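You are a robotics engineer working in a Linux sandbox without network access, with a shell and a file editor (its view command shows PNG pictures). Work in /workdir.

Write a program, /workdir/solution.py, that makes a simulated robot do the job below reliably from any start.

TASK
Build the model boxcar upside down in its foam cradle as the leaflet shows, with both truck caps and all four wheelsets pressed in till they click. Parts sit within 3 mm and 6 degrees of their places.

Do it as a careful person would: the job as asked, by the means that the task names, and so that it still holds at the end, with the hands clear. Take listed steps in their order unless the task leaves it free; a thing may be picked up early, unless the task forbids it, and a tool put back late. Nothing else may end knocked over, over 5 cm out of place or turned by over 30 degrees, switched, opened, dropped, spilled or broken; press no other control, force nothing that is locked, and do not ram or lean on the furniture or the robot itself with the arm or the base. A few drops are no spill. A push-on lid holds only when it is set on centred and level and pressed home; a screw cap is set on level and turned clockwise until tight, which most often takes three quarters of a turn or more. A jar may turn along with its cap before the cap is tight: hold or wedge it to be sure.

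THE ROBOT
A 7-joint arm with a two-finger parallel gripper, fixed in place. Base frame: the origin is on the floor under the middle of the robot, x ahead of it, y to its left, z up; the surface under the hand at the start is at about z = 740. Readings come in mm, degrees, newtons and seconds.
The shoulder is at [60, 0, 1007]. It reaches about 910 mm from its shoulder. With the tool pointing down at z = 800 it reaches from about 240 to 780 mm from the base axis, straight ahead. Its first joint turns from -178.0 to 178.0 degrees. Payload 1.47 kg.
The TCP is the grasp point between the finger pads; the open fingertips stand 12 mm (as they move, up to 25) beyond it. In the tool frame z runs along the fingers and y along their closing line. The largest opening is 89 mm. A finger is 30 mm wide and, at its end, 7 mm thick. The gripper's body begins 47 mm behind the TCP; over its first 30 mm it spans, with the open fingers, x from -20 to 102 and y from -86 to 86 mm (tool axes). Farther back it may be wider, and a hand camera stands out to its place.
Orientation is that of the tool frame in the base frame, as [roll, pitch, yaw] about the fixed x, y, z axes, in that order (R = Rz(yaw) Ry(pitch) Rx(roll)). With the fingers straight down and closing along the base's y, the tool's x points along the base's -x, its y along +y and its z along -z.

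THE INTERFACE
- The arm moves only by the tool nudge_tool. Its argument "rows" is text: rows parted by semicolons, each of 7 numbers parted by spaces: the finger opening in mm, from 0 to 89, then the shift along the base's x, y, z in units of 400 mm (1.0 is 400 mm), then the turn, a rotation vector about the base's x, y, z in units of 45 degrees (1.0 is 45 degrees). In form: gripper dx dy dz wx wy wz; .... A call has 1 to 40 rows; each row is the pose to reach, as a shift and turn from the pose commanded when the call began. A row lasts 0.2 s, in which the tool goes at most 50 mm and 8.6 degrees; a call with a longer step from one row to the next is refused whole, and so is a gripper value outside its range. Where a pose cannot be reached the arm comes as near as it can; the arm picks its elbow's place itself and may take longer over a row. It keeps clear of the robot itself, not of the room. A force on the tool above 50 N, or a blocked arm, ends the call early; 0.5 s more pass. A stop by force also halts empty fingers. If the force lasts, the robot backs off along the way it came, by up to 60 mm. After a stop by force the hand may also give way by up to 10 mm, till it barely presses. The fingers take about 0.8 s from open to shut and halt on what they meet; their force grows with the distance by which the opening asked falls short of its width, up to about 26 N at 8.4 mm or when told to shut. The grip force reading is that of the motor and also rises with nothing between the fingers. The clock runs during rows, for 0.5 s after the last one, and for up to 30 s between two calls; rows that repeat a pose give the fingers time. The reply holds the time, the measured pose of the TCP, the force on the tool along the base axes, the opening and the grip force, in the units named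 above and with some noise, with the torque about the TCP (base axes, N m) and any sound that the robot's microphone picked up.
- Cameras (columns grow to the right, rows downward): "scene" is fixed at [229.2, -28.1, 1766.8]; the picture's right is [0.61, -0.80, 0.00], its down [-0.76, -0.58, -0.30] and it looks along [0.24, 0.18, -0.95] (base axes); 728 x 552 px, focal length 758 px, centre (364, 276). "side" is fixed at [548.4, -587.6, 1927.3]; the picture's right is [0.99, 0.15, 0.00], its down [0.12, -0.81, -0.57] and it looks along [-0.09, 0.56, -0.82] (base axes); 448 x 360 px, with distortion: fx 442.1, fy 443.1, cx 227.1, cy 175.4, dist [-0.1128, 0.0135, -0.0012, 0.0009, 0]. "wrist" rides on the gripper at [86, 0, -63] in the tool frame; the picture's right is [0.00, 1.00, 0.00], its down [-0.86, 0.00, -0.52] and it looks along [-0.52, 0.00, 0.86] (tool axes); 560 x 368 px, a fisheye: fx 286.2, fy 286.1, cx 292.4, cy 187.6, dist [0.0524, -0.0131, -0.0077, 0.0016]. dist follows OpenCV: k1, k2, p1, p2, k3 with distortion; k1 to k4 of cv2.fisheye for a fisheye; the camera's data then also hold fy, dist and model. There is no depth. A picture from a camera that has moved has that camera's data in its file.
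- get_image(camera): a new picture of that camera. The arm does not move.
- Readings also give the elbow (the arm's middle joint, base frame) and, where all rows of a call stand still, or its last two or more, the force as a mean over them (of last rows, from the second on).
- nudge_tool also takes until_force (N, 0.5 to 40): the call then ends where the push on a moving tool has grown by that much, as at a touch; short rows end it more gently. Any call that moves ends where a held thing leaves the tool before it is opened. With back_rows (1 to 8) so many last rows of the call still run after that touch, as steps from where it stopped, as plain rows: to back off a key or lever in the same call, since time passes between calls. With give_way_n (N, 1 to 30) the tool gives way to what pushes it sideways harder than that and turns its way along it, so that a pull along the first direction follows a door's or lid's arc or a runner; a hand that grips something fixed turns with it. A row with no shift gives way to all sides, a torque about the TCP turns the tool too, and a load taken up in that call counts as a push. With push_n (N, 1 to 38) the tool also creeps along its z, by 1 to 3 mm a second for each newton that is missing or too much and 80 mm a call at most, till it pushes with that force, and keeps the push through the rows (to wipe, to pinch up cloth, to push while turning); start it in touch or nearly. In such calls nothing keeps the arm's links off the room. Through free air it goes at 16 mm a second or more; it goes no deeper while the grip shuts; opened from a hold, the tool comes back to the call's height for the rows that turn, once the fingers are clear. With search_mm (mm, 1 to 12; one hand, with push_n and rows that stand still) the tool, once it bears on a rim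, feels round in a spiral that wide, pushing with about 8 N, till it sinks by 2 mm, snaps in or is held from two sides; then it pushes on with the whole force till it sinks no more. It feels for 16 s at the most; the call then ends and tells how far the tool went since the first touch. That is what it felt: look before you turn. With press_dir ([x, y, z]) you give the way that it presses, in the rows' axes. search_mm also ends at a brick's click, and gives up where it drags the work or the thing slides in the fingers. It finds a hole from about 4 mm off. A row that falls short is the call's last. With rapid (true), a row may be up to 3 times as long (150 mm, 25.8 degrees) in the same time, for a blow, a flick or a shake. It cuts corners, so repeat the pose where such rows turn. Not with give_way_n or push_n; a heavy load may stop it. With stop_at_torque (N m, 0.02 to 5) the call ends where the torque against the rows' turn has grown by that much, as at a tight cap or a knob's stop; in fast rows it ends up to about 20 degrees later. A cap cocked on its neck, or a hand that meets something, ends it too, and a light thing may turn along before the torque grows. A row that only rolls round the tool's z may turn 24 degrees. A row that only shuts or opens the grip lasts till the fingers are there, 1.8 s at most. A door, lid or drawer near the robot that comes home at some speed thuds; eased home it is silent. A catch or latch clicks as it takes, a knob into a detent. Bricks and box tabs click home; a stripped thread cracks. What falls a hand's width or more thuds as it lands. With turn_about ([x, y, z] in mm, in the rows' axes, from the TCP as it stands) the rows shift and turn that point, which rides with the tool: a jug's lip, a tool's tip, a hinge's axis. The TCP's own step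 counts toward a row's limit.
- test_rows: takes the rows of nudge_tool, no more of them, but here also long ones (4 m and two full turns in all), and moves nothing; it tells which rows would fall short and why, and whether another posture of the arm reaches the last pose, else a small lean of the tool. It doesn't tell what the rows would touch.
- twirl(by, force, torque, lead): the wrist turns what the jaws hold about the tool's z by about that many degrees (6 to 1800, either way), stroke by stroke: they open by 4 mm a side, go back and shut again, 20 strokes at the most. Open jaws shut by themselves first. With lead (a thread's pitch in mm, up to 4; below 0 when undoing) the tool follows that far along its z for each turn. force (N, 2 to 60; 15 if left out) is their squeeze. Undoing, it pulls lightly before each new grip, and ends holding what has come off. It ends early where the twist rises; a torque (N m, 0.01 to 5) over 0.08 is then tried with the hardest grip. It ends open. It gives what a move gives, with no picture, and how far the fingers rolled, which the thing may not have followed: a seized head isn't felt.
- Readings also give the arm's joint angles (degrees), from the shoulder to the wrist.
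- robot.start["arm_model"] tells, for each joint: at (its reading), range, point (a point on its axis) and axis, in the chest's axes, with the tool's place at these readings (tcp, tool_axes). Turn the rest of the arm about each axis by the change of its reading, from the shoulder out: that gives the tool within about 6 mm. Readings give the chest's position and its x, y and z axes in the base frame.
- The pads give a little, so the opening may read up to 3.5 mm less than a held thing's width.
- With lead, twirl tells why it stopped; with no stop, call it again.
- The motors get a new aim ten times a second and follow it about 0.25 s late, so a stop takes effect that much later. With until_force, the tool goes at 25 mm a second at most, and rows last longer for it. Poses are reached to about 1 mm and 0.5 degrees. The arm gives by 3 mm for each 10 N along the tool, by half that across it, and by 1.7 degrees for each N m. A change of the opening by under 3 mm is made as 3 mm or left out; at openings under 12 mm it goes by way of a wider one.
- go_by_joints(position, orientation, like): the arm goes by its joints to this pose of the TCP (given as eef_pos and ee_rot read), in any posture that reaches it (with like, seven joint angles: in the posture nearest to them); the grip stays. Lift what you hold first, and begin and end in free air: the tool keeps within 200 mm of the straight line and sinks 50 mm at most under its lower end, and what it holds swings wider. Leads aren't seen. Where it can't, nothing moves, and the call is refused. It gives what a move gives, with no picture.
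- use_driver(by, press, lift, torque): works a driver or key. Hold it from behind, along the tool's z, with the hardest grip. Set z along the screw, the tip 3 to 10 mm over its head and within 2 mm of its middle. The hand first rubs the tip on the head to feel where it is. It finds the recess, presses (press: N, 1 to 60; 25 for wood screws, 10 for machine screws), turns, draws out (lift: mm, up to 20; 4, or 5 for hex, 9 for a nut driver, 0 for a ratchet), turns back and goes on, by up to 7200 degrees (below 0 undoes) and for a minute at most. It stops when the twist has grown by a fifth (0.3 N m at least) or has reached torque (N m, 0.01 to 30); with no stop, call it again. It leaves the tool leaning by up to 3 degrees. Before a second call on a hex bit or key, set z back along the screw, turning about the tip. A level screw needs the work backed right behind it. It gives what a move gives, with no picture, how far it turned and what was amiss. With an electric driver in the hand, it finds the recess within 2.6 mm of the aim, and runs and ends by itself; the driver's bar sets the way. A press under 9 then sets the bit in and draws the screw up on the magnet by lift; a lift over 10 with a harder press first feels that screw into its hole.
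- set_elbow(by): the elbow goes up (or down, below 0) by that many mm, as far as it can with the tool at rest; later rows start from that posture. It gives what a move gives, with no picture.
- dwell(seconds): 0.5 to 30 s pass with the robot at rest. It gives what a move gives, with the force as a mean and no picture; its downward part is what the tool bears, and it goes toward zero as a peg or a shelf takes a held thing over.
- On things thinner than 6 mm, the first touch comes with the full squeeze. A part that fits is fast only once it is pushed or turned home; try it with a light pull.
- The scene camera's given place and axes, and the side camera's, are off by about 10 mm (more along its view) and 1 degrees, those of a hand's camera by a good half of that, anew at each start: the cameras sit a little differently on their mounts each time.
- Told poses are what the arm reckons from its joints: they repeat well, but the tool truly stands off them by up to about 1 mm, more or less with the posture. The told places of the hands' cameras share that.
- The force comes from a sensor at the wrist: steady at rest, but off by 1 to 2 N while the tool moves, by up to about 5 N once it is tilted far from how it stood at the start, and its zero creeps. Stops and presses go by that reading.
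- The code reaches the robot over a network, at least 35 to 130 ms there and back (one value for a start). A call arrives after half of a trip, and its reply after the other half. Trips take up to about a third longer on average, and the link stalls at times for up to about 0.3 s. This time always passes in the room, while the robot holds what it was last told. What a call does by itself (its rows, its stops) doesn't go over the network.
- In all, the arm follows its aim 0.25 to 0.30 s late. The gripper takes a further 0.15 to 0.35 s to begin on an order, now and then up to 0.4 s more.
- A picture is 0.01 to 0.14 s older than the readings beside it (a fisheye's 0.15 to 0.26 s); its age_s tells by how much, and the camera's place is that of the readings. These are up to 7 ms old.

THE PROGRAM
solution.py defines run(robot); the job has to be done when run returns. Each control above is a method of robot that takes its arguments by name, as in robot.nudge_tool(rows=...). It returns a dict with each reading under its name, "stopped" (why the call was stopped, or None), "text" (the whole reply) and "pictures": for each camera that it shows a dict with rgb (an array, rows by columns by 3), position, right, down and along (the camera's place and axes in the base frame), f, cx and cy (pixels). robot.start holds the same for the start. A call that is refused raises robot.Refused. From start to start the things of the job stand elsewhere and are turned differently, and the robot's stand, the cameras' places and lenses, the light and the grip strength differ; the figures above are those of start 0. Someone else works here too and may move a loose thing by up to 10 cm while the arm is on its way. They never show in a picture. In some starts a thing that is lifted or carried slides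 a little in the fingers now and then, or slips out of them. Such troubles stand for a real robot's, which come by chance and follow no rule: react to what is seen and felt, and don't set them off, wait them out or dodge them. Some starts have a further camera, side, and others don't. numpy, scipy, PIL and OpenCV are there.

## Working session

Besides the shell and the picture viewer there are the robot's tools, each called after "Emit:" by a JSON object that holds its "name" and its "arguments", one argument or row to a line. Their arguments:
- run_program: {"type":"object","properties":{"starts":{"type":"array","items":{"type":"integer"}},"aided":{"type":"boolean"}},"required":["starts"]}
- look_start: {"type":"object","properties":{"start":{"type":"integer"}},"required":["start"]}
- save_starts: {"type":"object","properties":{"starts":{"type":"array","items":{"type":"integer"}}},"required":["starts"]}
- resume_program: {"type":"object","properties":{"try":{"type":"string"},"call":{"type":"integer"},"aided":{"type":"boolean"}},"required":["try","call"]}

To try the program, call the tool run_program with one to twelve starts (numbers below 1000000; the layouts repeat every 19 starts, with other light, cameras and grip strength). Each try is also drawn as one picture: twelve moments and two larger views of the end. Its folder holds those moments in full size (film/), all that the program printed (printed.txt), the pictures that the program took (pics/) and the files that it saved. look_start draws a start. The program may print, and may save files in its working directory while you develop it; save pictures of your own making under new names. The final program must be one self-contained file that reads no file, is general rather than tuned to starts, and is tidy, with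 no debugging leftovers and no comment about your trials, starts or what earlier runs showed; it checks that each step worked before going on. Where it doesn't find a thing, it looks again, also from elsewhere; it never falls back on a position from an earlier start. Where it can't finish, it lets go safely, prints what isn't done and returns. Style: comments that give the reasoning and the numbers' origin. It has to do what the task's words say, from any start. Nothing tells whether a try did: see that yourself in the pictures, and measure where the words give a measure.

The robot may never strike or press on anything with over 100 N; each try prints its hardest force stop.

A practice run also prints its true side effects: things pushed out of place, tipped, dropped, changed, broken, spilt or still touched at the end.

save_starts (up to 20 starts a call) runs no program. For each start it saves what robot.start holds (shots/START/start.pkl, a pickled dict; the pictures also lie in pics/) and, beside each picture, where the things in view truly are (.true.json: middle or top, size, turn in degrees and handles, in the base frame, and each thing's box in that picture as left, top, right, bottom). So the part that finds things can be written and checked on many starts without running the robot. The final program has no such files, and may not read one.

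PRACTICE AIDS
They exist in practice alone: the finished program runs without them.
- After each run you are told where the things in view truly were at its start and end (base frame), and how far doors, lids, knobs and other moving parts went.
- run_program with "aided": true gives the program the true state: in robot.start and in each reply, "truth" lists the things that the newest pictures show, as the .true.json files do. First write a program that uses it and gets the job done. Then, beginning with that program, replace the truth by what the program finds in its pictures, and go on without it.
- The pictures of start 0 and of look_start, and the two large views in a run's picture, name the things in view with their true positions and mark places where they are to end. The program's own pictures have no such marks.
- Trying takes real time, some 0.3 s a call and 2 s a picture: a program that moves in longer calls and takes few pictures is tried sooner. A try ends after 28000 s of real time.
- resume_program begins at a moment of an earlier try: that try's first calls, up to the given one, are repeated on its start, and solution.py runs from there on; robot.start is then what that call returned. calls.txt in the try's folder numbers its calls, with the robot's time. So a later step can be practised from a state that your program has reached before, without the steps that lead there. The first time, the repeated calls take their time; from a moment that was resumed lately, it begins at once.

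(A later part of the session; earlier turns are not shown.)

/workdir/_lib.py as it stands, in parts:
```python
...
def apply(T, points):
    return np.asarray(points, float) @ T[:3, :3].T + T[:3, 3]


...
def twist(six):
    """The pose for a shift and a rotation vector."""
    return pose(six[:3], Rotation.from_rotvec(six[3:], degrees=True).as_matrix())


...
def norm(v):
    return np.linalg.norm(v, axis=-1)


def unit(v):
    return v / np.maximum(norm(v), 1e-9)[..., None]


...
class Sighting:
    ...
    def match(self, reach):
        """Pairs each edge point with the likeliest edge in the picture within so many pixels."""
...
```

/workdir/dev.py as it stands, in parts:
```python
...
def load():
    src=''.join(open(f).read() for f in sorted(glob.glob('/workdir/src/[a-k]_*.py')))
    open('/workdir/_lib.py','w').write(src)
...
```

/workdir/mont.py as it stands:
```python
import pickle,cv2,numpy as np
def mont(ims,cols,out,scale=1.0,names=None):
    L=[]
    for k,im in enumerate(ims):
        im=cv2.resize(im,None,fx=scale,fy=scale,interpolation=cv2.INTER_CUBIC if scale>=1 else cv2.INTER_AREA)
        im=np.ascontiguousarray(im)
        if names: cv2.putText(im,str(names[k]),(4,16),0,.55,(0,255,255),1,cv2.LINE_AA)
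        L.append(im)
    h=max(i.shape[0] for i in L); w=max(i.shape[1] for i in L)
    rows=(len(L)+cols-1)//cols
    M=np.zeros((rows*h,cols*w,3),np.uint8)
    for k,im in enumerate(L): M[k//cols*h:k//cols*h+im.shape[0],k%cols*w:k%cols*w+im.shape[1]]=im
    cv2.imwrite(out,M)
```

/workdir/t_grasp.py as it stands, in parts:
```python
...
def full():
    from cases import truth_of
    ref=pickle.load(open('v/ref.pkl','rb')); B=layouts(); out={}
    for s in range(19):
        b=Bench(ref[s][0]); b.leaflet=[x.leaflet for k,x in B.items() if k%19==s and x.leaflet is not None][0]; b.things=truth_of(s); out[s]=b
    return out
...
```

Emit:
{"name": "run_program", "arguments": {
  "starts": [413,414,415,416,417,418]
}}

```text
start 413: the program ran to its end; ended at 367 s after 203 calls; force stops 0; side effects: none; picture: runs/054_start413/film.png
truly, at the start (base frame, mm): steel weight middle [456.0, 463.0, 744.0], turned 71.0 degrees; underframe middle [459.0, 45.0, 746.0], turned -43.0 degrees; knuckle coupler middle [440.0, 323.0, 745.0], turned 61.0 degrees; truck frame middle [698.0, 67.0, 748.0], turned 100.0 degrees; knuckle coupler middle [256.0, 340.0, 745.0], turned 131.0 degrees; truck frame middle [800.0, 7.0, 748.0], turned -21.0 degrees; truck cap middle [328.0, 302.0, 745.0], turned 56.0 degrees; wheelset middle [541.0, 79.0, 750.0], turned -130.0 degrees; wheelset middle [827.0, -79.0, 750.0], turned -158.0 degrees; truck cap middle [393.0, 475.0, 745.0], turned 121.0 degrees; wheelset middle [419.0, 203.0, 750.0], turned 47.0 degrees; wheelset middle [695.0, -149.0, 750.0], turned 7.0 degrees
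truly, at the end (base frame, mm): steel weight middle [566.0, 199.0, 808.0], turned -45.0 degrees; underframe middle [566.0, 198.0, 810.0], turned -45.0 degrees; knuckle coupler middle [636.0, 128.0, 813.0], turned -45.0 degrees; truck frame middle [698.0, 67.0, 748.0], turned 100.0 degrees; knuckle coupler middle [496.0, 268.0, 813.0], turned 135.0 degrees; truck frame middle [800.0, 7.0, 748.0], turned -21.0 degrees; truck cap middle [328.0, 302.0, 745.0], turned 56.0 degrees; wheelset middle [541.0, 79.0, 750.0], turned -130.0 degrees; wheelset middle [827.0, -79.0, 750.0], turned -158.0 degrees; truck cap middle [393.0, 475.0, 745.0], turned 121.0 degrees; wheelset middle [419.0, 203.0, 750.0], turned 47.0 degrees; wheelset middle [695.0, -149.0, 750.0], turned 7.0 degrees; boxcar leaflet middle [666.0, 298.0, 885.0], turned -45.0 degrees; boxcar body middle [566.0, 198.0, 785.0], turned -45.0 degrees; wheelset holder middle [665.0, -56.0, 743.0], turned -45.0 degrees; tall stone pier middle [916.0, -81.0, 790.0], turned -45.0 degrees
The boxcar is built.
cpu 80 calls 203 pics 40

start 414: the program ran to its end; ended at 277 s after 153 calls; force stops 0; side effects: none; picture: runs/054_start414/film.png
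truly, at the start (base frame, mm): steel weight middle [570.0, 407.0, 744.0], turned 17.0 degrees; underframe middle [425.0, 80.0, 746.0], turned -77.0 degrees; knuckle coupler middle [378.0, 410.0, 745.0], turned -1.0 degrees; truck frame middle [651.0, -243.0, 748.0], turned -1.0 degrees; knuckle coupler middle [385.0, 334.0, 745.0], turned 139.0 degrees; truck frame middle [601.0, -154.0, 748.0], turned 155.0 degrees; truck cap middle [458.0, 444.0, 745.0], turned 33.0 degrees; wheelset middle [506.0, -227.0, 750.0], turned 88.0 degrees; wheelset middle [378.0, -111.0, 750.0], turned -163.0 degrees; truck cap middle [400.0, 268.0, 745.0], turned 133.0 degrees; wheelset middle [512.0, -137.0, 750.0], turned 66.0 degrees; wheelset middle [392.0, -241.0, 750.0], turned -147.0 degrees; boxcar leaflet middle [668.0, 120.0, 885.0], turned -90.0 degrees; boxcar body middle [540.0, 90.0, 785.0], turned -90.0 degrees
truly, at the end (base frame, mm): steel weight middle [540.0, 91.0, 808.0], turned 90.0 degrees; underframe middle [540.0, 90.0, 810.0], turned -90.0 degrees; knuckle coupler middle [540.0, 189.0, 813.0], turned 90.0 degrees; truck frame middle [651.0, -243.0, 748.0], turned -1.0 degrees; knuckle coupler middle [540.0, -8.0, 813.0], turned -90.0 degrees; truck frame middle [601.0, -154.0, 748.0], turned 155.0 degrees; truck cap middle [458.0, 444.0, 745.0], turned 33.0 degrees; wheelset middle [506.0, -227.0, 750.0], turned 88.0 degrees; wheelset middle [378.0, -111.0, 750.0], turned -163.0 degrees; truck cap middle [400.0, 268.0, 745.0], turned 133.0 degrees; wheelset middle [512.0, -137.0, 750.0], turned 66.0 degrees; wheelset middle [392.0, -241.0, 750.0], turned -147.0 degrees; boxcar leaflet middle [668.0, 120.0, 885.0], turned -90.0 degrees; boxcar body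 middle [540.0, 90.0, 785.0], turned -90.0 degrees; wheelset holder middle [430.0, -160.0, 743.0], turned -90.0 degrees; tall stone pier middle [590.0, -355.0, 790.0], turned -90.0 degrees
The boxcar is built.
cpu 60 calls 153 pics 30

start 415: the program ran to its end; ended at 336 s after 182 calls; force stops 0; side effects: none; picture: runs/054_start415/film.png
truly, at the start (base frame, mm): steel weight middle [388.0, 266.0, 744.0], turned -167.0 degrees; underframe middle [480.0, 103.0, 746.0], turned -39.0 degrees; knuckle coupler middle [323.0, 402.0, 745.0], turned 80.0 degrees; truck frame middle [728.0, 29.0, 748.0], turned -66.0 degrees; knuckle coupler middle [358.0, 520.0, 745.0], turned 86.0 degrees; truck frame middle [860.0, 71.0, 748.0], turned -90.0 degrees; truck cap middle [217.0, 336.0, 745.0], turned 172.0 degrees; wheelset middle [619.0, -77.0, 750.0], turned -135.0 degrees; wheelset middle [717.0, -200.0, 750.0], turned -20.0 degrees; truck cap middle [449.0, 220.0, 745.0], turned 151.0 degrees; wheelset middle [790.0, -90.0, 750.0], turned 139.0 degrees; wheelset middle [764.0, -156.0, 750.0], turned -97.0 degrees; boxcar body middle [566.0, 198.0, 785.0], turned -45.0 degrees; boxcar leaflet middle [670.0, 277.0, 885.0], turned -46.0 degrees
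truly, at the end (base frame, mm): steel weight middle [565.0, 198.0, 808.0], turned -45.0 degrees; underframe middle [565.0, 198.0, 810.0], turned -45.0 degrees; knuckle coupler middle [496.0, 268.0, 813.0], turned 134.0 degrees; truck frame middle [728.0, 29.0, 748.0], turned -66.0 degrees; knuckle coupler middle [634.0, 128.0, 813.0], turned -47.0 degrees; truck frame middle [860.0, 71.0, 748.0], turned -90.0 degrees; truck cap middle [217.0, 336.0, 745.0], turned 172.0 degrees; wheelset middle [619.0, -77.0, 750.0], turned -135.0 degrees; wheelset middle [717.0, -200.0, 750.0], turned -20.0 degrees; truck cap middle [449.0, 220.0, 745.0], turned 151.0 degrees; wheelset middle [790.0, -90.0, 750.0], turned 139.0 degrees; wheelset middle [764.0, -156.0, 750.0], turned -97.0 degrees; boxcar leaflet middle [670.0, 277.0, 885.0], turned -46.0 degrees; boxcar body middle [565.0, 198.0, 785.0], turned -45.0 degrees; wheelset holder middle [665.0, -56.0, 743.0], turned -45.0 degrees; tall stone pier middle [916.0, -81.0, 790.0], turned -45.0 degrees
The boxcar is built.
cpu 71 calls 182 pics 35

start 416: the program ran to its end; ended at 305 s after 161 calls; force stops 0; side effects: none; picture: runs/054_start416/film.png
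truly, at the start (base frame, mm): steel weight middle [311.0, 474.0, 744.0], turned 59.0 degrees; underframe middle [379.0, 181.0, 746.0], turned 133.0 degrees; knuckle coupler middle [266.0, 293.0, 745.0], turned 86.0 degrees; truck frame middle [739.0, 95.0, 748.0], turned -27.0 degrees; knuckle coupler middle [416.0, 39.0, 745.0], turned 143.0 degrees; truck frame middle [657.0, 39.0, 748.0], turned -43.0 degrees; truck cap middle [179.0, 300.0, 745.0], turned -83.0 degrees; wheelset middle [686.0, -160.0, 750.0], turned -2.0 degrees; wheelset middle [603.0, -148.0, 750.0], turned -87.0 degrees; truck cap middle [331.0, 138.0, 745.0], turned 15.0 degrees; wheelset middle [831.0, 43.0, 750.0], turned -100.0 degrees; wheelset middle [799.0, -42.0, 750.0], turned -165.0 degrees; hinge middle [183.0, 658.0, 1101.0], turned -37.0 degrees; coach bolt middle [-6.0, 579.0, 1109.0], turned -18.0 degrees
truly, at the end (base frame, mm): steel weight middle [495.0, 198.0, 808.0], turned 135.0 degrees; underframe middle [495.0, 198.0, 810.0], turned 135.0 degrees; knuckle coupler middle [564.0, 128.0, 813.0], turned -45.0 degrees; truck frame middle [739.0, 95.0, 748.0], turned -27.0 degrees; knuckle coupler middle [425.0, 268.0, 813.0], turned 134.0 degrees; truck frame middle [657.0, 39.0, 748.0], turned -43.0 degrees; truck cap middle [179.0, 300.0, 745.0], turned -83.0 degrees; wheelset middle [686.0, -160.0, 750.0], turned -2.0 degrees; wheelset middle [603.0, -148.0, 750.0], turned -87.0 degrees; truck cap middle [331.0, 138.0, 745.0], turned 15.0 degrees; wheelset middle [831.0, 43.0, 750.0], turned -100.0 degrees; wheelset middle [799.0, -42.0, 750.0], turned -165.0 degrees; boxcar leaflet middle [578.0, 306.0, 885.0], turned -45.0 degrees; boxcar body middle [495.0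, 198.0, 785.0], turned -45.0 degrees; wheelset holder middle [594.0, -56.0, 743.0], turned -45.0 degrees; tall stone pier middle [845.0, -81.0, 790.0], turned -45.0 degrees
The boxcar is built.
cpu 63 calls 161 pics 30

start 417: the program ran to its end; ended at 278 s after 158 calls; force stops 0; side effects: none; picture: runs/054_start417/film.png
truly, at the start (base frame, mm): steel weight middle [271.0, 543.0, 744.0], turned 51.0 degrees; underframe middle [353.0, 301.0, 746.0], turned 129.0 degrees; knuckle coupler middle [346.0, 461.0, 745.0], turned -19.0 degrees; truck frame middle [652.0, 144.0, 748.0], turned 113.0 degrees; knuckle coupler middle [330.0, 412.0, 745.0], turned -51.0 degrees; truck frame middle [806.0, 112.0, 748.0], turned 177.0 degrees; truck cap middle [269.0, 421.0, 745.0], turned 79.0 degrees; wheelset middle [719.0, 188.0, 750.0], turned -8.0 degrees; wheelset middle [540.0, 181.0, 751.0], turned 103.0 degrees; truck cap middle [395.0, 499.0, 745.0], turned 63.0 degrees; wheelset middle [596.0, 217.0, 750.0], turned 176.0 degrees; wheelset middle [473.0, 169.0, 750.0], turned -151.0 degrees; wheelset holder middle [594.0, 85.0, 743.0], turned -45.0 degrees; boxcar body middle [495.0, 340.0, 785.0], turned -45.0 degrees
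truly, at the end (base frame, mm): steel weight middle [495.0, 340.0, 808.0], turned 135.0 degrees; underframe middle [495.0, 340.0, 810.0], turned 135.0 degrees; knuckle coupler middle [426.0, 410.0, 813.0], turned 133.0 degrees; truck frame middle [652.0, 144.0, 748.0], turned 113.0 degrees; knuckle coupler middle [564.0, 270.0, 813.0], turned -46.0 degrees; truck frame middle [806.0, 112.0, 748.0], turned 177.0 degrees; truck cap middle [269.0, 421.0, 745.0], turned 79.0 degrees; wheelset middle [719.0, 188.0, 750.0], turned -8.0 degrees; wheelset middle [540.0, 181.0, 751.0], turned 103.0 degrees; truck cap middle [395.0, 499.0, 745.0], turned 63.0 degrees; wheelset middle [596.0, 217.0, 750.0], turned 176.0 degrees; wheelset middle [473.0, 169.0, 750.0], turned -151.0 degrees; boxcar leaflet middle [589.0, 438.0, 885.0], turned -45.0 degrees; boxcar body middle [495.0, 340.0, 785.0], turned -45.0 degrees; wheelset holder middle [594.0, 85.0, 743.0], turned -45.0 degrees; tall stone pier middle [845.0, 60.0, 790.0], turned -45.0 degrees
The boxcar is built.
cpu 62 calls 158 pics 30

start 418: the program ran to its end; ended at 340 s after 194 calls; force stops 0; side effects: none; picture: runs/054_start418/film.png
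truly, at the start (base frame, mm): steel weight middle [290.0, 265.0, 744.0], turned 55.0 degrees; underframe middle [389.0, 155.0, 746.0], turned -44.0 degrees; knuckle coupler middle [296.0, 353.0, 745.0], turned 63.0 degrees; truck frame middle [711.0, 74.0, 748.0], turned -12.0 degrees; knuckle coupler middle [243.0, 385.0, 745.0], turned 44.0 degrees; truck frame middle [472.0, -42.0, 748.0], turned -61.0 degrees; truck cap middle [416.0, 206.0, 745.0], turned 50.0 degrees; wheelset middle [803.0, 37.0, 750.0], turned 28.0 degrees; wheelset middle [610.0, 55.0, 750.0], turned -15.0 degrees; truck cap middle [347.0, 441.0, 745.0], turned -160.0 degrees; wheelset middle [677.0, -58.0, 750.0], turned 41.0 degrees; wheelset middle [566.0, -132.0, 750.0], turned -158.0 degrees; boxcar body middle [495.0, 198.0, 785.0], turned -45.0 degrees; boxcar leaflet middle [569.0, 304.0, 885.0], turned -44.0 degrees; hinge middle [183.0, 658.0, 1101.0], turned -37.0 degrees
truly, at the end (base frame, mm): steel weight middle [494.0, 199.0, 808.0], turned 135.0 degrees; underframe middle [495.0, 199.0, 810.0], turned -45.0 degrees; knuckle coupler middle [565.0, 129.0, 813.0], turned -43.0 degrees; truck frame middle [711.0, 74.0, 748.0], turned -12.0 degrees; knuckle coupler middle [424.0, 268.0, 813.0], turned 135.0 degrees; truck frame middle [472.0, -42.0, 748.0], turned -61.0 degrees; truck cap middle [416.0, 206.0, 745.0], turned 50.0 degrees; wheelset middle [803.0, 37.0, 750.0], turned 28.0 degrees; wheelset middle [610.0, 55.0, 750.0], turned -15.0 degrees; truck cap middle [347.0, 441.0, 745.0], turned -160.0 degrees; wheelset middle [677.0, -58.0, 750.0], turned 41.0 degrees; wheelset middle [566.0, -132.0, 750.0], turned -158.0 degrees; boxcar leaflet middle [569.0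, 304.0, 885.0], turned -44.0 degrees; boxcar body middle [495.0, 198.0, 785.0], turned -45.0 degrees; wheelset holder middle [594.0, -56.0, 743.0], turned -45.0 degrees; tall stone pier middle [845.0, -81.0, 790.0], turned -45.0 degrees
The boxcar is built.
cpu 78 calls 194 pics 38
```

```bash
cd /workdir && for s in 413 414 415 416 417 418; do echo == $s; grep -E "SWING|sunk coup|check coup|give up|adopt|no fitting|LOST" runs/054_start$s/dev.txt | sed 's/slack.*truck \[[^]]*\]//' | cut -c1-150; done
```

```text
== 413
144 SWING -1.7
146 sunk coupler at the left end 4.53
148 sunk coupler at the left end 1.03
154 check coupler at the left end  [ 0.3  -0.21  0.46 -0.02  0.03 -0.21] 0.9
174 SWING 1.7
176 sunk coupler at the right end 15.21
189 SWING -1.7
191 sunk coupler at the right end 4.54
193 sunk coupler at the right end 0.84
199 check coupler at the right end  [ 0.55 -0.21  0.57 -0.3  -0.12 -0.27] 0.89
== 414
113 SWING -1.7
115 sunk coupler at the left end 4.66
117 sunk coupler at the left end 1.26
123 check coupler at the left end  [ 0.2  -0.2   0.65  0.63  0.08 -0.32] 0.94
139 SWING -1.7
141 sunk coupler at the right end 4.16
143 sunk coupler at the right end 0.66
149 check coupler at the right end  [ 0.18 -0.01  0.86 -0.58  0.42 -0.21] 0.92
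== 415
105 SWING 1.7
107 sunk coupler at the left end 15.49
113 SWING 1.7
115 sunk coupler at the left end 15.6
121 SWING -1.7
123 sunk coupler at the left end 4.74
125 sunk coupler at the left end 2.14
131 check coupler at the left end  [ 0.08  0.04  0.3   0.18  0.12 -0.55] 0.95
169 SWING -1.7
171 sunk coupler at the right end 1.72
178 check coupler at the right end  [ 0.3  -0.26  0.55 -0.38  0.45 -1.55] 0.93
== 416
117 SWING -1.7
119 sunk coupler at the left end 4.46
121 sunk coupler at the left end 1.26
127 check coupler at the left end  [ 0.07  0.08  0.36  0.14 -0.05 -0.67] 0.92
147 SWING -1.7
149 sunk coupler at the right end 4.71
151 sunk coupler at the right end 1.51
157 check coupler at the right end  [ 0.13 -0.37  0.48 -0.05  0.16  0.17] 0.93
== 417
107 SWING -1.7
109 sunk coupler at the left end 0.95
116 check coupler at the left end  [ 0.15  0.04  0.6   0.42  0.09 -1.92] 0.95
146 SWING -1.7
148 sunk coupler at the right end 0.97
154 check coupler at the right end  [ 0.36  0.09  0.67  0.05  0.23 -1.23] 0.94
== 418
131 SWING 1.7
133 sunk coupler at the left end 15.67
139 SWING 1.7
141 sunk coupler at the left end 4.56
143 sunk coupler at the left end 4.46
145 sunk coupler at the left end 1.36
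151 check coupler at the left end  [ 0.38  0.06  1.04 -0.06  0.44  0.26] 0.92
181 SWING 1.7
183 sunk coupler at the right end 0.89
190 check coupler at the right end  [ 0.29 -0.43  1.11  0.12  0.6   1.88] 0.94
```

```bash
cd /workdir && cat > t_bias.py <<'E'
import glob,re,numpy as np
np.set_printoptions(precision=2,suppress=True,linewidth=180)
R=[]
for f in sorted(glob.glob('runs/0[3-5]*/dev.txt')):
    if '054' in f: continue
    L=open(f).read().split('\n')
    for i,l in enumerate(L):
        m=re.match(r'(\d+) sunk coupler at the (\w+) end (\S+)',l)
        if m and ' off ' in L[i-1] and ' measure ' in L[i-2]:
            off=[float(x) for x in re.findall(r'\[(.*)\]',L[i-1])[0].split()]
            hand=[float(x) for x in re.findall(r'hand \[(.*)\]',L[i-2])[0].split()]
            R.append([float(m[3]),m[2]=='left',*off,*hand,int(f[5:8]),int(f.split('start')[1][:-8])])
R=np.array(R); miss=R[:,0]>8
print(len(R),miss.mean())
x=R[:,2]; y=R[:,3]-50.5*np.radians(R[:,7]); y2=R[:,3]+50.5*np.radians(R[:,7])
for name,v in [('x',x),('y',R[:,3]),('y-',y),('y+',y2),('yaw',R[:,7]),('left',R[:,1]),('hx',R[:,8]),('hy',R[:,9]),('hz',R[:,10]),('hp',R[:,12]),('hyaw',R[:,13]),('roll',R[:,5]),('pitch',R[:,6])]:
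    o=np.argsort(v); print(name,' '.join('%5.2f:%.2f'%(v[k].mean(),miss[k].mean()) for k in np.array_split(o,6)))
for left in (0,1):
  k=R[:,1]==left
  for name,v in [('x',x),('y-',y),('y+',y2)]:
    o=np.nonzero(k)[0][np.argsort(v[k])]; print(left,name,' '.join('%5.2f:%.2f'%(v[j].mean(),miss[j].mean()) for j in np.array_split(o,5)))
E
python t_bias.py
```

```text
361 0.2631578947368421
x -0.38:0.34 -0.03:0.23  0.11:0.23  0.25:0.30  0.40:0.23  1.05:0.23
y -0.40:0.34 -0.16:0.23 -0.05:0.30  0.07:0.23  0.19:0.20  0.40:0.27
y- -0.56:0.30 -0.20:0.28 -0.06:0.25  0.08:0.33  0.25:0.20  0.56:0.22
y+ -0.49:0.33 -0.20:0.28 -0.05:0.20  0.09:0.23  0.21:0.27  0.49:0.27
yaw -0.36:0.26 -0.15:0.27 -0.04:0.25  0.04:0.30  0.13:0.20  0.37:0.30
left  0.00:0.23  0.00:0.22  0.12:0.22  1.00:0.30  1.00:0.33  1.00:0.28
hx -1.61:0.26 -0.89:0.23 -0.55:0.27 -0.35:0.23 -0.06:0.27  1.26:0.32
hy -0.59:0.20 -0.10:0.25  0.13:0.25  0.39:0.30  0.67:0.18  1.13:0.40
hz -0.83:0.21  0.86:0.30  1.16:0.33  1.37:0.28  1.66:0.32  2.15:0.13
hp -0.64:0.16  0.57:0.28  0.76:0.30  0.94:0.25  1.12:0.35  1.56:0.23
hyaw -1.12:0.30 -0.57:0.32 -0.33:0.22 -0.05:0.20  0.26:0.27  0.76:0.28
roll -0.27:0.30 -0.11:0.30 -0.03:0.23  0.03:0.23  0.10:0.22  0.24:0.30
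pitch -0.76:0.28 -0.30:0.37 -0.17:0.27 -0.05:0.23  0.08:0.23  0.31:0.20
0 x -0.30:0.23  0.04:0.17  0.21:0.26  0.38:0.23  0.95:0.21
0 y- -0.56:0.31 -0.22:0.23 -0.06:0.26  0.12:0.23  0.51:0.06
0 y+ -0.52:0.40 -0.16:0.31  0.01:0.17  0.18:0.11  0.46:0.09
1 x -0.37:0.39 -0.01:0.26  0.15:0.32  0.33:0.24  0.96:0.30
1 y- -0.44:0.24 -0.09:0.34  0.07:0.41  0.26:0.22  0.53:0.32
1 y+ -0.40:0.21 -0.13:0.26  0.03:0.16  0.17:0.51  0.45:0.38
```

```bash
cd /workdir && cat > t_bias2.py <<'E'
import glob,re,pickle,numpy as np
from scipy.spatial.transform import Rotation
R=[]
for f in sorted(glob.glob('runs/0[3-5]*/dev.txt')):
    L=open(f).read().split('\n')
    try: P=pickle.load(open(f[:-7]+'log.pkl','rb'))
    except Exception as e: continue
    if 'body' not in P['note']: continue
    log=P['log']; body=P['note']['body']
    def tool(k):
        while 'eef_pos' not in log[k][2]: k-=1
        r=log[k][2]; T=np.eye(4); T[:3,:3]=Rotation.from_euler('xyz',r['ee_rot'],degrees=True).as_matrix(); T[:3,3]=r['eef_pos']; return T
    for i,l in enumerate(L):
        m=re.match(r'(\d+) sunk (coupler|truck frame|truck cap) at the (\w+) end (\S+)',l)
        j=i-1-('SWING' in L[i-1])
        if m and ' off ' in L[j] and ' measure ' in L[j-1]:
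            off=np.array([float(x) for x in re.findall(r'\[(.*)\]',L[j])[0].split()])
            hand=np.array([float(x) for x in re.findall(r'hand \[(.*)\]',L[j-1])[0].split()])
            c=int(L[j].split()[0]); k=int(m[1])
            R.append(dict(f=f,kind=m[2],left=m[3]=='left',short=float(m[4]),off=off,hand=hand,T0=tool(c-1),T1=tool(k-2),T2=tool(k-1),body=body,swing=j!=i-1,call=k))
pickle.dump(R,open('v/bias.pkl','wb')); print(len(R))
E
time python t_bias2.py; sed -n 1,60p src/i_grasp.py
```

```text
951
# ---------------------------------------------------------------- choosing a grasp

HOVER = 45.0  # the last picture of a part is taken from this far back along the fingers


class Grasp:
    """A way to take a part that stands upright: the tool's pose in the part's frame, with the jaws shut on it.

    The tilt, about the closing line, gains reach and keeps the wrist from walls. The slide runs
    along the pads. With a skew, the pads meet the part at an angle. A part is fitted only from a
    square and upright grasp; the others serve to bring it to where there is room for that.
    """

    def __init__(self, kind, grip, turn, tilt, slide, skew):
        self.kind, self.grip, self.width, self.skew = kind, grip, grip.width, skew
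        self.dev = (grip.width, turn, tilt, slide, skew)
        axes, tip_to_tcp = downward(turn + skew) @ spin("y", tilt), flat(z=-tip_length(grip.width))
        first = grip is kind.grips[0]
        self.rolls = first and kind is WHEELSET  # a tilt about the axle leaves the hold as it is
        self.fits = first and not skew and abs(slide) < 10 and (self.rolls or not tilt)
        if self.rolls:
            # With both tilt and skew, the near pin (25 mm out) comes to meet a finger, and the far wheel draws back.
            slant = abs(np.sin(np.radians(tilt)) * np.sin(np.radians(skew)))
            in_tips = flat(slide, 0, -grip.point[2] - 25 * slant) @ tip_to_tcp
            self.in_part = pose(turn=axes) @ in_tips
            self.in_hand = inv(pose(turn=downward(turn)) @ in_tips)
            self.depth = grip.top - grip.point[2] - (25 + 17) * slant
        else:
            # The lower corner of a tilted fingertip, 15 mm from its middle, has to stay off the floor.
            t = np.radians(tilt)
            height = max(grip.point[2], grip.floor + 15 * abs(np.sin(t)))
            self.in_part = flat(*grip.point[:2], height, turn + skew) @ flat(slide, yaw=-turn - skew)
            self.in_part = self.in_part @ pose(turn=axes) @ tip_to_tcp
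            self.in_hand = inv(self.in_part) @ flat(yaw=turn * (kind is CAP))  # x runs along the pads
            self.depth = grip.top - height + slide * np.tan(t) if abs(slide) < 15 * np.cos(t) - 1.5 else 0
        self.thin = self.depth < 4.5 and grip.floor < 1 and not self.rolls
        # The pads' edges meet skewed faces sooner.
        s = np.radians(abs(skew))
        self.span = (grip.width + 30 * np.sin(s)) / np.cos(s)
        self.cost = (abs(tilt) * (0.3 if self.rolls else 1) + slide**2 / 6 + 2 * abs(skew)
                     + (0 if self.fits else 100 + 8 * max(0, 5 - self.depth)))

    def __str__(self): return 'w%g turn %d tilt %d slide %d skew %d' % self.dev

    def passes(self):
        """Whether the fingers get past the rest of the part."""
        fingers = placed(self.in_part, finger_blocks(self.span + 6))
        return self.rolls or not self.skew or clearance(fingers, blocks_of(self.kind.shape)) > 1

    def suits(self, _tool, _obstacles):
        return self.passes

    def tool(self, T):
        """The tool's pose for a part at T. Only a grip on both wheels follows a wheelset's lean."""
        if not self.rolls:
            T = flat(*apply(T, self.grip.point * [1, 1, 0]), yaw_of(T)) @ flat(*self.grip.point * [-1, -1, 0])
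        return T @ self.in_part

    def releases(self):
real	0m4.382s
user	0m1.743s
sys	0m2.444s
```

```bash
cd /workdir && cat > t_bias3.py <<'E'
from dev import *
from scipy.optimize import minimize
R=pickle.load(open('v/bias.pkl','rb'))
def fitb(e,miss,name):
    def nll(p,fix=None):
        b=p[:2] if fix is None else fix
        z=(np.hypot(*(e-b).T)**2-p[2])*p[3]; return np.sum(np.logaddexp(0,z)-miss*z)
    r=minimize(nll,[0,0,1,1],method='Nelder-Mead',options=dict(maxiter=4000)); r0=minimize(lambda p:nll(p,np.zeros(2)),[0,0,1,1],method='Nelder-Mead')
    print('   %-10s b=%s r2=%.2f s=%.2f gain %.1f'%(name,r.x[:2],r.x[2],r.x[3],r0.fun-r.fun))
for kind,lim,ring in (('coupler',8,50.5),('truck frame',6,0),('truck cap',3.0,0)):
    S=[r for r in R if r['kind']==kind and not r['swing']]
    miss=np.array([r['short']>lim for r in S])*1.
    E=[]
    for r in S:
        home=r['T0']@twist(r['off'])
        # where the ring will be, if it goes straight down, less where it should be
        p=np.array([ring,0,12.]); e=(apply(r['T0'],p)-apply(home,p))[:2]
        e2=(apply(r['T2'],p)-apply(home,p))[:2]
        out=unit(r['T0'][:2,3]-[60,0]); rad=np.array([out,[-out[1],out[0]]])
        E.append([e,r['body'][:2,:2].T@e,r['T0'][:2,:2].T@e,rad@e,e2-e,r['body'][:2,:2].T@(e2-e),r['T0'][:2,:2].T@(e2-e),rad@(e2-e)])
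    E=np.array(E); ok=norm(E[:,0])<1.3; left=np.array([r['left'] for r in S])
    print(kind,len(S),ok.sum(),'miss',miss[ok].mean(),'left',miss[ok&left].mean(),'right',miss[ok&~left].mean(),'sd',E[ok,2].std(0),'mean tool',E[ok,2].mean(0),'mean body',E[ok,1].mean(0))
    for k,n in enumerate(('world','body','tool','radial')):
        fitb(E[ok,k],miss[ok],n)
    for s in (0,1): fitb(E[ok&(left==s),1],miss[ok&(left==s)],'body left=%d'%s)
    for k,n in enumerate(('world','body','tool','radial')):
        print('   drift',n,'miss',E[ok&(miss>0),4+k].mean(0),E[ok&(miss>0),4+k].std(0),'hit',E[ok&(miss==0),4+k].mean(0),E[ok&(miss==0),4+k].std(0))
E
python t_bias3.py
```

```text
coupler 361 354 miss 0.2514124293785311 left 0.29347826086956524 right 0.20588235294117646 sd [0.27 0.28] mean tool [ 0.06 -0.  ] mean body [ 0.01 -0.  ]
   world      b=[-1.93 -0.51] r2=6.27 s=0.55 gain 11.1
   body       b=[ 0.54 -1.18] r2=3.86 s=0.55 gain 5.5
   tool       b=[-146.58  -28.2 ] r2=22498.09 s=0.01 gain 6.3
   radial     b=[-1.28  0.35] r2=3.32 s=0.83 gain 11.0
   body left=0 b=[ 4.3  -2.74] r2=33.30 s=0.21 gain 5.5
   body left=1 b=[-38.54 -30.7 ] r2=2463.71 s=0.03 gain 9.4
   drift world miss [0.07 0.06] [0.29 0.25] hit [0.17 0.04] [0.33 0.35]
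   drift body miss [-0.01  0.1 ] [0.27 0.27] hit [0.07 0.16] [0.32 0.36]
   drift tool miss [-0.09 -0.09] [0.25 0.28] hit [-0.07 -0.05] [0.32 0.39]
   drift radial miss [0.11 0.03] [0.27 0.26] hit [ 0.18 -0.05] [0.35 0.32]
truck frame 303 299 miss 0.10702341137123746 left 0.17532467532467533 right 0.034482758620689655 sd [0.28 0.24] mean tool [ 0.08 -0.  ] mean body [0.02 0.03]
   world      b=[-154.46  304.36] r2=117619.71 s=0.00 gain 2.0
   body       b=[-75.28  42.28] r2=7987.78 s=0.00 gain 0.5
   tool       b=[343.78 -52.81] r2=121372.85 s=0.01 gain 14.4
   radial     b=[16.96 16.46] r2=9521.40 s=0.00 gain 0.0
   body left=0 b=[  51.72 -141.33] r2=22852.23 s=0.02 gain 4.6
   body left=1 b=[  10.89 -141.44] r2=20397.31 s=0.01 gain 1.6
   drift world miss [-0.11  0.21] [0.24 0.33] hit [0.16 0.03] [0.31 0.32]
   drift body miss [-0.22  0.06] [0.32 0.25] hit [0.08 0.15] [0.35 0.29]
   drift tool miss [0.31 0.12] [0.24 0.23] hit [0.14 0.03] [0.32 0.32]
   drift radial miss [0.03 0.24] [0.25 0.32] hit [ 0.19 -0.04] [0.29 0.33]
truck cap 271 269 miss 0.08550185873605948 left 0.09420289855072464 right 0.07633587786259542 sd [0.29 0.25] mean tool [ 0.01 -0.02] mean body [0.03 0.  ]
   world      b=[-0.09 -0.02] r2=0.82 s=3.77 gain 0.4
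   body       b=[-0.05 -0.08] r2=0.80 s=3.89 gain 0.5
   tool       b=[ 0.07 -0.08] r2=0.68 s=4.74 gain 0.9
   radial     b=[-0.06  0.04] r2=0.80 s=3.86 gain 0.3
   body left=0 b=[ 0.01 -0.02] r2=0.92 s=3.32 gain 0.0
   body left=1 b=[-0.09 -0.1 ] r2=0.59 s=5.91 gain 1.3
   drift world miss [-0.08  0.04] [0.38 0.42] hit [ 0.03 -0.02] [0.32 0.32]
   drift body miss [-0.09 -0.03] [0.47 0.3 ] hit [0.03 0.02] [0.34 0.29]
   drift tool miss [ 0.07 -0.06] [0.48 0.3 ] hit [0.1  0.03] [0.33 0.29]
   drift radial miss [-0.07  0.05] [0.34 0.45] hit [ 0.04 -0.03] [0.31 0.33]
```

```bash
cd /workdir && cat > t_bias4.py <<'E'
from dev import *
from scipy.optimize import minimize
from scipy.stats import ncx2
R=pickle.load(open('v/bias.pkl','rb'))
for kind,lim,ring in (('coupler',8,50.5),('truck frame',6,0),('truck cap',3.0,0)):
    S=[r for r in R if r['kind']==kind and not r['swing']]
    miss=np.array([r['short']>lim for r in S])*1.
    E=[];F=[]
    for r in S:
        home=r['T0']@twist(r['off'])
        p=np.array([ring,0,12.]); E.append((apply(r['T0'],p)-apply(home,p))[:2])
        out=unit(r['T0'][:2,3]-[60,0])
        F.append([np.eye(2),r['body'][:2,:2],r['T0'][:2,:2],np.array([out,[-out[1],out[0]]]).T])
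    E=np.array(E);F=np.array(F); ok=norm(E)<1.3; E,F,miss=E[ok],F[ok],miss[ok]
    print(kind,len(E),miss.mean())
    for rr in (0.8,):
      for use in ([],[0],[1],[2],[3],[2,3],[0,2],[1,2],[1,2,3]):
        def hit(p,zero=False):
            b=sum(F[:,k]@p[1+2*j:3+2*j] for j,k in enumerate(use))+np.zeros_like(E)
            s=abs(p[0])+.02
            return np.clip(ncx2.cdf((rr/s)**2,2,(norm(E-b*(not zero))/s)**2+1e-9),.01,.99)
        nll=lambda p:-np.sum(np.log(np.where(miss>0,1-hit(p),hit(p))))
        r=minimize(nll,np.r_[.35,np.full(2*len(use),.05)],method='Nelder-Mead',options=dict(maxiter=3000))
        print('  ',[('world','body','tool','radial')[k] for k in use],'nll %.1f'%r.fun,r.x,'miss if corrected %.2f'%(1-hit(r.x,True).mean()))
E
python t_bias4.py
```

```text
coupler 354 0.2514124293785311
   [] nll 206.2 [0.4] miss if corrected 0.28
   ['world'] nll 194.5 [ 0.35 -0.26 -0.09] miss if corrected 0.22
   ['body'] nll 191.6 [ 0.33 -0.11 -0.28] miss if corrected 0.20
   ['tool'] nll 204.5 [ 0.39 -0.12 -0.01] miss if corrected 0.27
   ['radial'] nll 192.7 [ 0.34 -0.29  0.06] miss if corrected 0.21
   ['tool', 'radial'] nll 183.9 [ 0.29 -0.21 -0.05 -0.33  0.07] miss if corrected 0.16
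   ['world', 'tool'] nll 192.7 [ 0.34 -0.25 -0.08 -0.1   0.01] miss if corrected 0.21
   ['body', 'tool'] nll 189.3 [ 0.32 -0.12 -0.27 -0.11  0.01] miss if corrected 0.19
   ['body', 'tool', 'radial'] nll 178.5 [ 0.28  0.23  0.58 -0.36 -0.11 -0.93  0.17] miss if corrected 0.15
truck frame 299 0.10702341137123746
   [] nll 115.7 [0.29] miss if corrected 0.15
   ['world'] nll 106.7 [ 0.24 -0.2  -0.02] miss if corrected 0.10
   ['body'] nll 106.7 [ 0.24 -0.11 -0.17] miss if corrected 0.10
   ['tool'] nll 94.6 [ 0.24  0.28 -0.08] miss if corrected 0.09
   ['radial'] nll 107.5 [ 0.24 -0.17  0.09] miss if corrected 0.10
   ['tool', 'radial'] nll 81.0 [ 0.19  0.26 -0.05 -0.21  0.07] miss if corrected 0.06
   ['world', 'tool'] nll 83.3 [ 0.2  -0.19 -0.02  0.24 -0.06] miss if corrected 0.06
   ['body', 'tool'] nll 84.1 [ 0.21 -0.11 -0.15  0.24 -0.06] miss if corrected 0.07
   ['body', 'tool', 'radial'] nll 77.8 [ 0.18  0.1   0.43  0.31 -0.04 -0.63  0.1 ] miss if corrected 0.05
truck cap 269 0.08550185873605948
   [] nll 79.4 [0.25] miss if corrected 0.11
   ['world'] nll 79.0 [ 0.24 -0.04 -0.02] miss if corrected 0.10
   ['body'] nll 79.0 [ 0.24 -0.02 -0.05] miss if corrected 0.10
   ['tool'] nll 78.1 [ 0.24  0.02 -0.09] miss if corrected 0.10
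   ['radial'] nll 79.1 [ 0.25 -0.03  0.02] miss if corrected 0.11
   ['tool', 'radial'] nll 78.1 [ 0.24  0.02 -0.08 -0.01  0.  ] miss if corrected 0.10
   ['world', 'tool'] nll 77.6 [ 0.21 -0.02 -0.04  0.05 -0.1 ] miss if corrected 0.08
   ['body', 'tool'] nll 78.0 [ 0.23 -0.01 -0.04  0.02 -0.07] miss if corrected 0.09
   ['body', 'tool', 'radial'] nll 77.6 [ 0.21 -0.11 -0.12  0.04 -0.12  0.11 -0.11] miss if corrected 0.08
```

```bash
cd /workdir && python strip.py solution.py && diff v/final_new.py solution.py; cp solution.py v/final_055.py
```

```text
2553 lines; leftovers []
long []
unused local _tool in suits
unused local _obstacles in suits
1679c1679,1680
<         if k and layers[k - 1][0] is PAINTED:  # a fallen underframe may cover most of the red
---
>         painted = k > 0 and layers[k - 1][0] is PAINTED
>         if painted:  # a fallen underframe may cover most of the red
1683,1684c1684,1686
<         # Shadows and side faces are darker by up to a half, and a little paler.
<         odd = np.max([ramp(light, 0.15, 0.3), ramp(-light, 0.6, 0.9),
---
>         # Shadows and side faces are darker by up to a half, and a little paler. Of the body, it may be
>         # mostly the sides that show, so its lit rim must not count as strange.
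>         odd = np.max([ramp(light, 0.15, 0.3) * (not painted), ramp(-light, 0.6, 0.9),
1818a1821,1823
>         # Nor must one of its kind that has been fitted be taken for it.
>         twin = any(norm(t.middle() - thing.middle()) < max(8, kind.high[0] / 2)
>                    for t in bench.things if t.fitted and t.kind is kind)
1821c1826
<                        - 0.02 * max(0, afloat - 5, within - 7))
---
>                        - 0.02 * max(0, afloat - 5, within - 7) - twin)
2379a2385,2392
>     def sink(self, seat, home):
>         """Lowers the held part till it touches. Tells how far it stays short of where it is to be let go."""
>         # A coupler that lands on the post would soon swing in the jaws. A cap is let go just short of
>         # its catch: one that meets it with a jolt latches there, too high, and leaves the truck loose.
>         force, beyond = {COUPLER: (TOUCH, 3), CAP: (TOUCH, -2.2)}.get(seat.kind, (4, 3))
>         self.arm.feel(((home - self.arm.tool)[2, 3] - beyond) * UP, force, 0.7 if seat.kind is CAP else 1.0)
>         return (self.arm.tool - home)[2, 3] - SHORTFALL.get(seat.kind, 0)
> 
2391,2395d2403
<             # A coupler that lands on the post would soon swing in the jaws. A cap is let go just short of
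<             # its catch: one that meets it with a jolt latches there, too high, and leaves the truck loose.
<             force, beyond = {COUPLER: (TOUCH, 3), CAP: (TOUCH, -2.2)}.get(seat.kind, (4, 3))
<             arm.feel(((home - arm.tool)[2, 3] - beyond) * UP, force, 0.7 if seat.kind is CAP else 1.0)
<             short = (arm.tool - home)[2, 3] - SHORTFALL.get(seat.kind, 0)
2397c2405,2412
<             allowed = max(2.2, seat.lead / 2 - 1)
---
>             short, allowed = self.sink(seat, home), max(2.2, seat.lead / 2 - 1)
>             # A coupler's shank has 0.6 mm to spare between two ribs. If it lands on one, 3.3 mm too high,
>             # it is swung about the post to one side and then to the other.
>             for turn in (1.5, -3):
>                 if seat.kind is COUPLER and 3 < short < allowed:
>                     ring = (arm.aim @ pilot.in_hand)[:3, 3]
>                     arm.go(pose(ring + 3 * UP, spin("z", turn)) @ pose(-ring) @ arm.aim, 1, rest=2)
>                     short = self.sink(seat, home)
2430c2445,2447
<         seen = part.agreement() > 0.5 and seat.takes(part.guess.T, self.bench) and not self.cocked
---
>         # From this near, a part in its seat is seen within 2.1 mm of its height.
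>         seen = (part.agreement() > 0.5 and seat.takes(part.guess.T, self.bench)
>                 and abs(part.guess.T - T)[2, 3] < 2.4 and not self.cocked)
```

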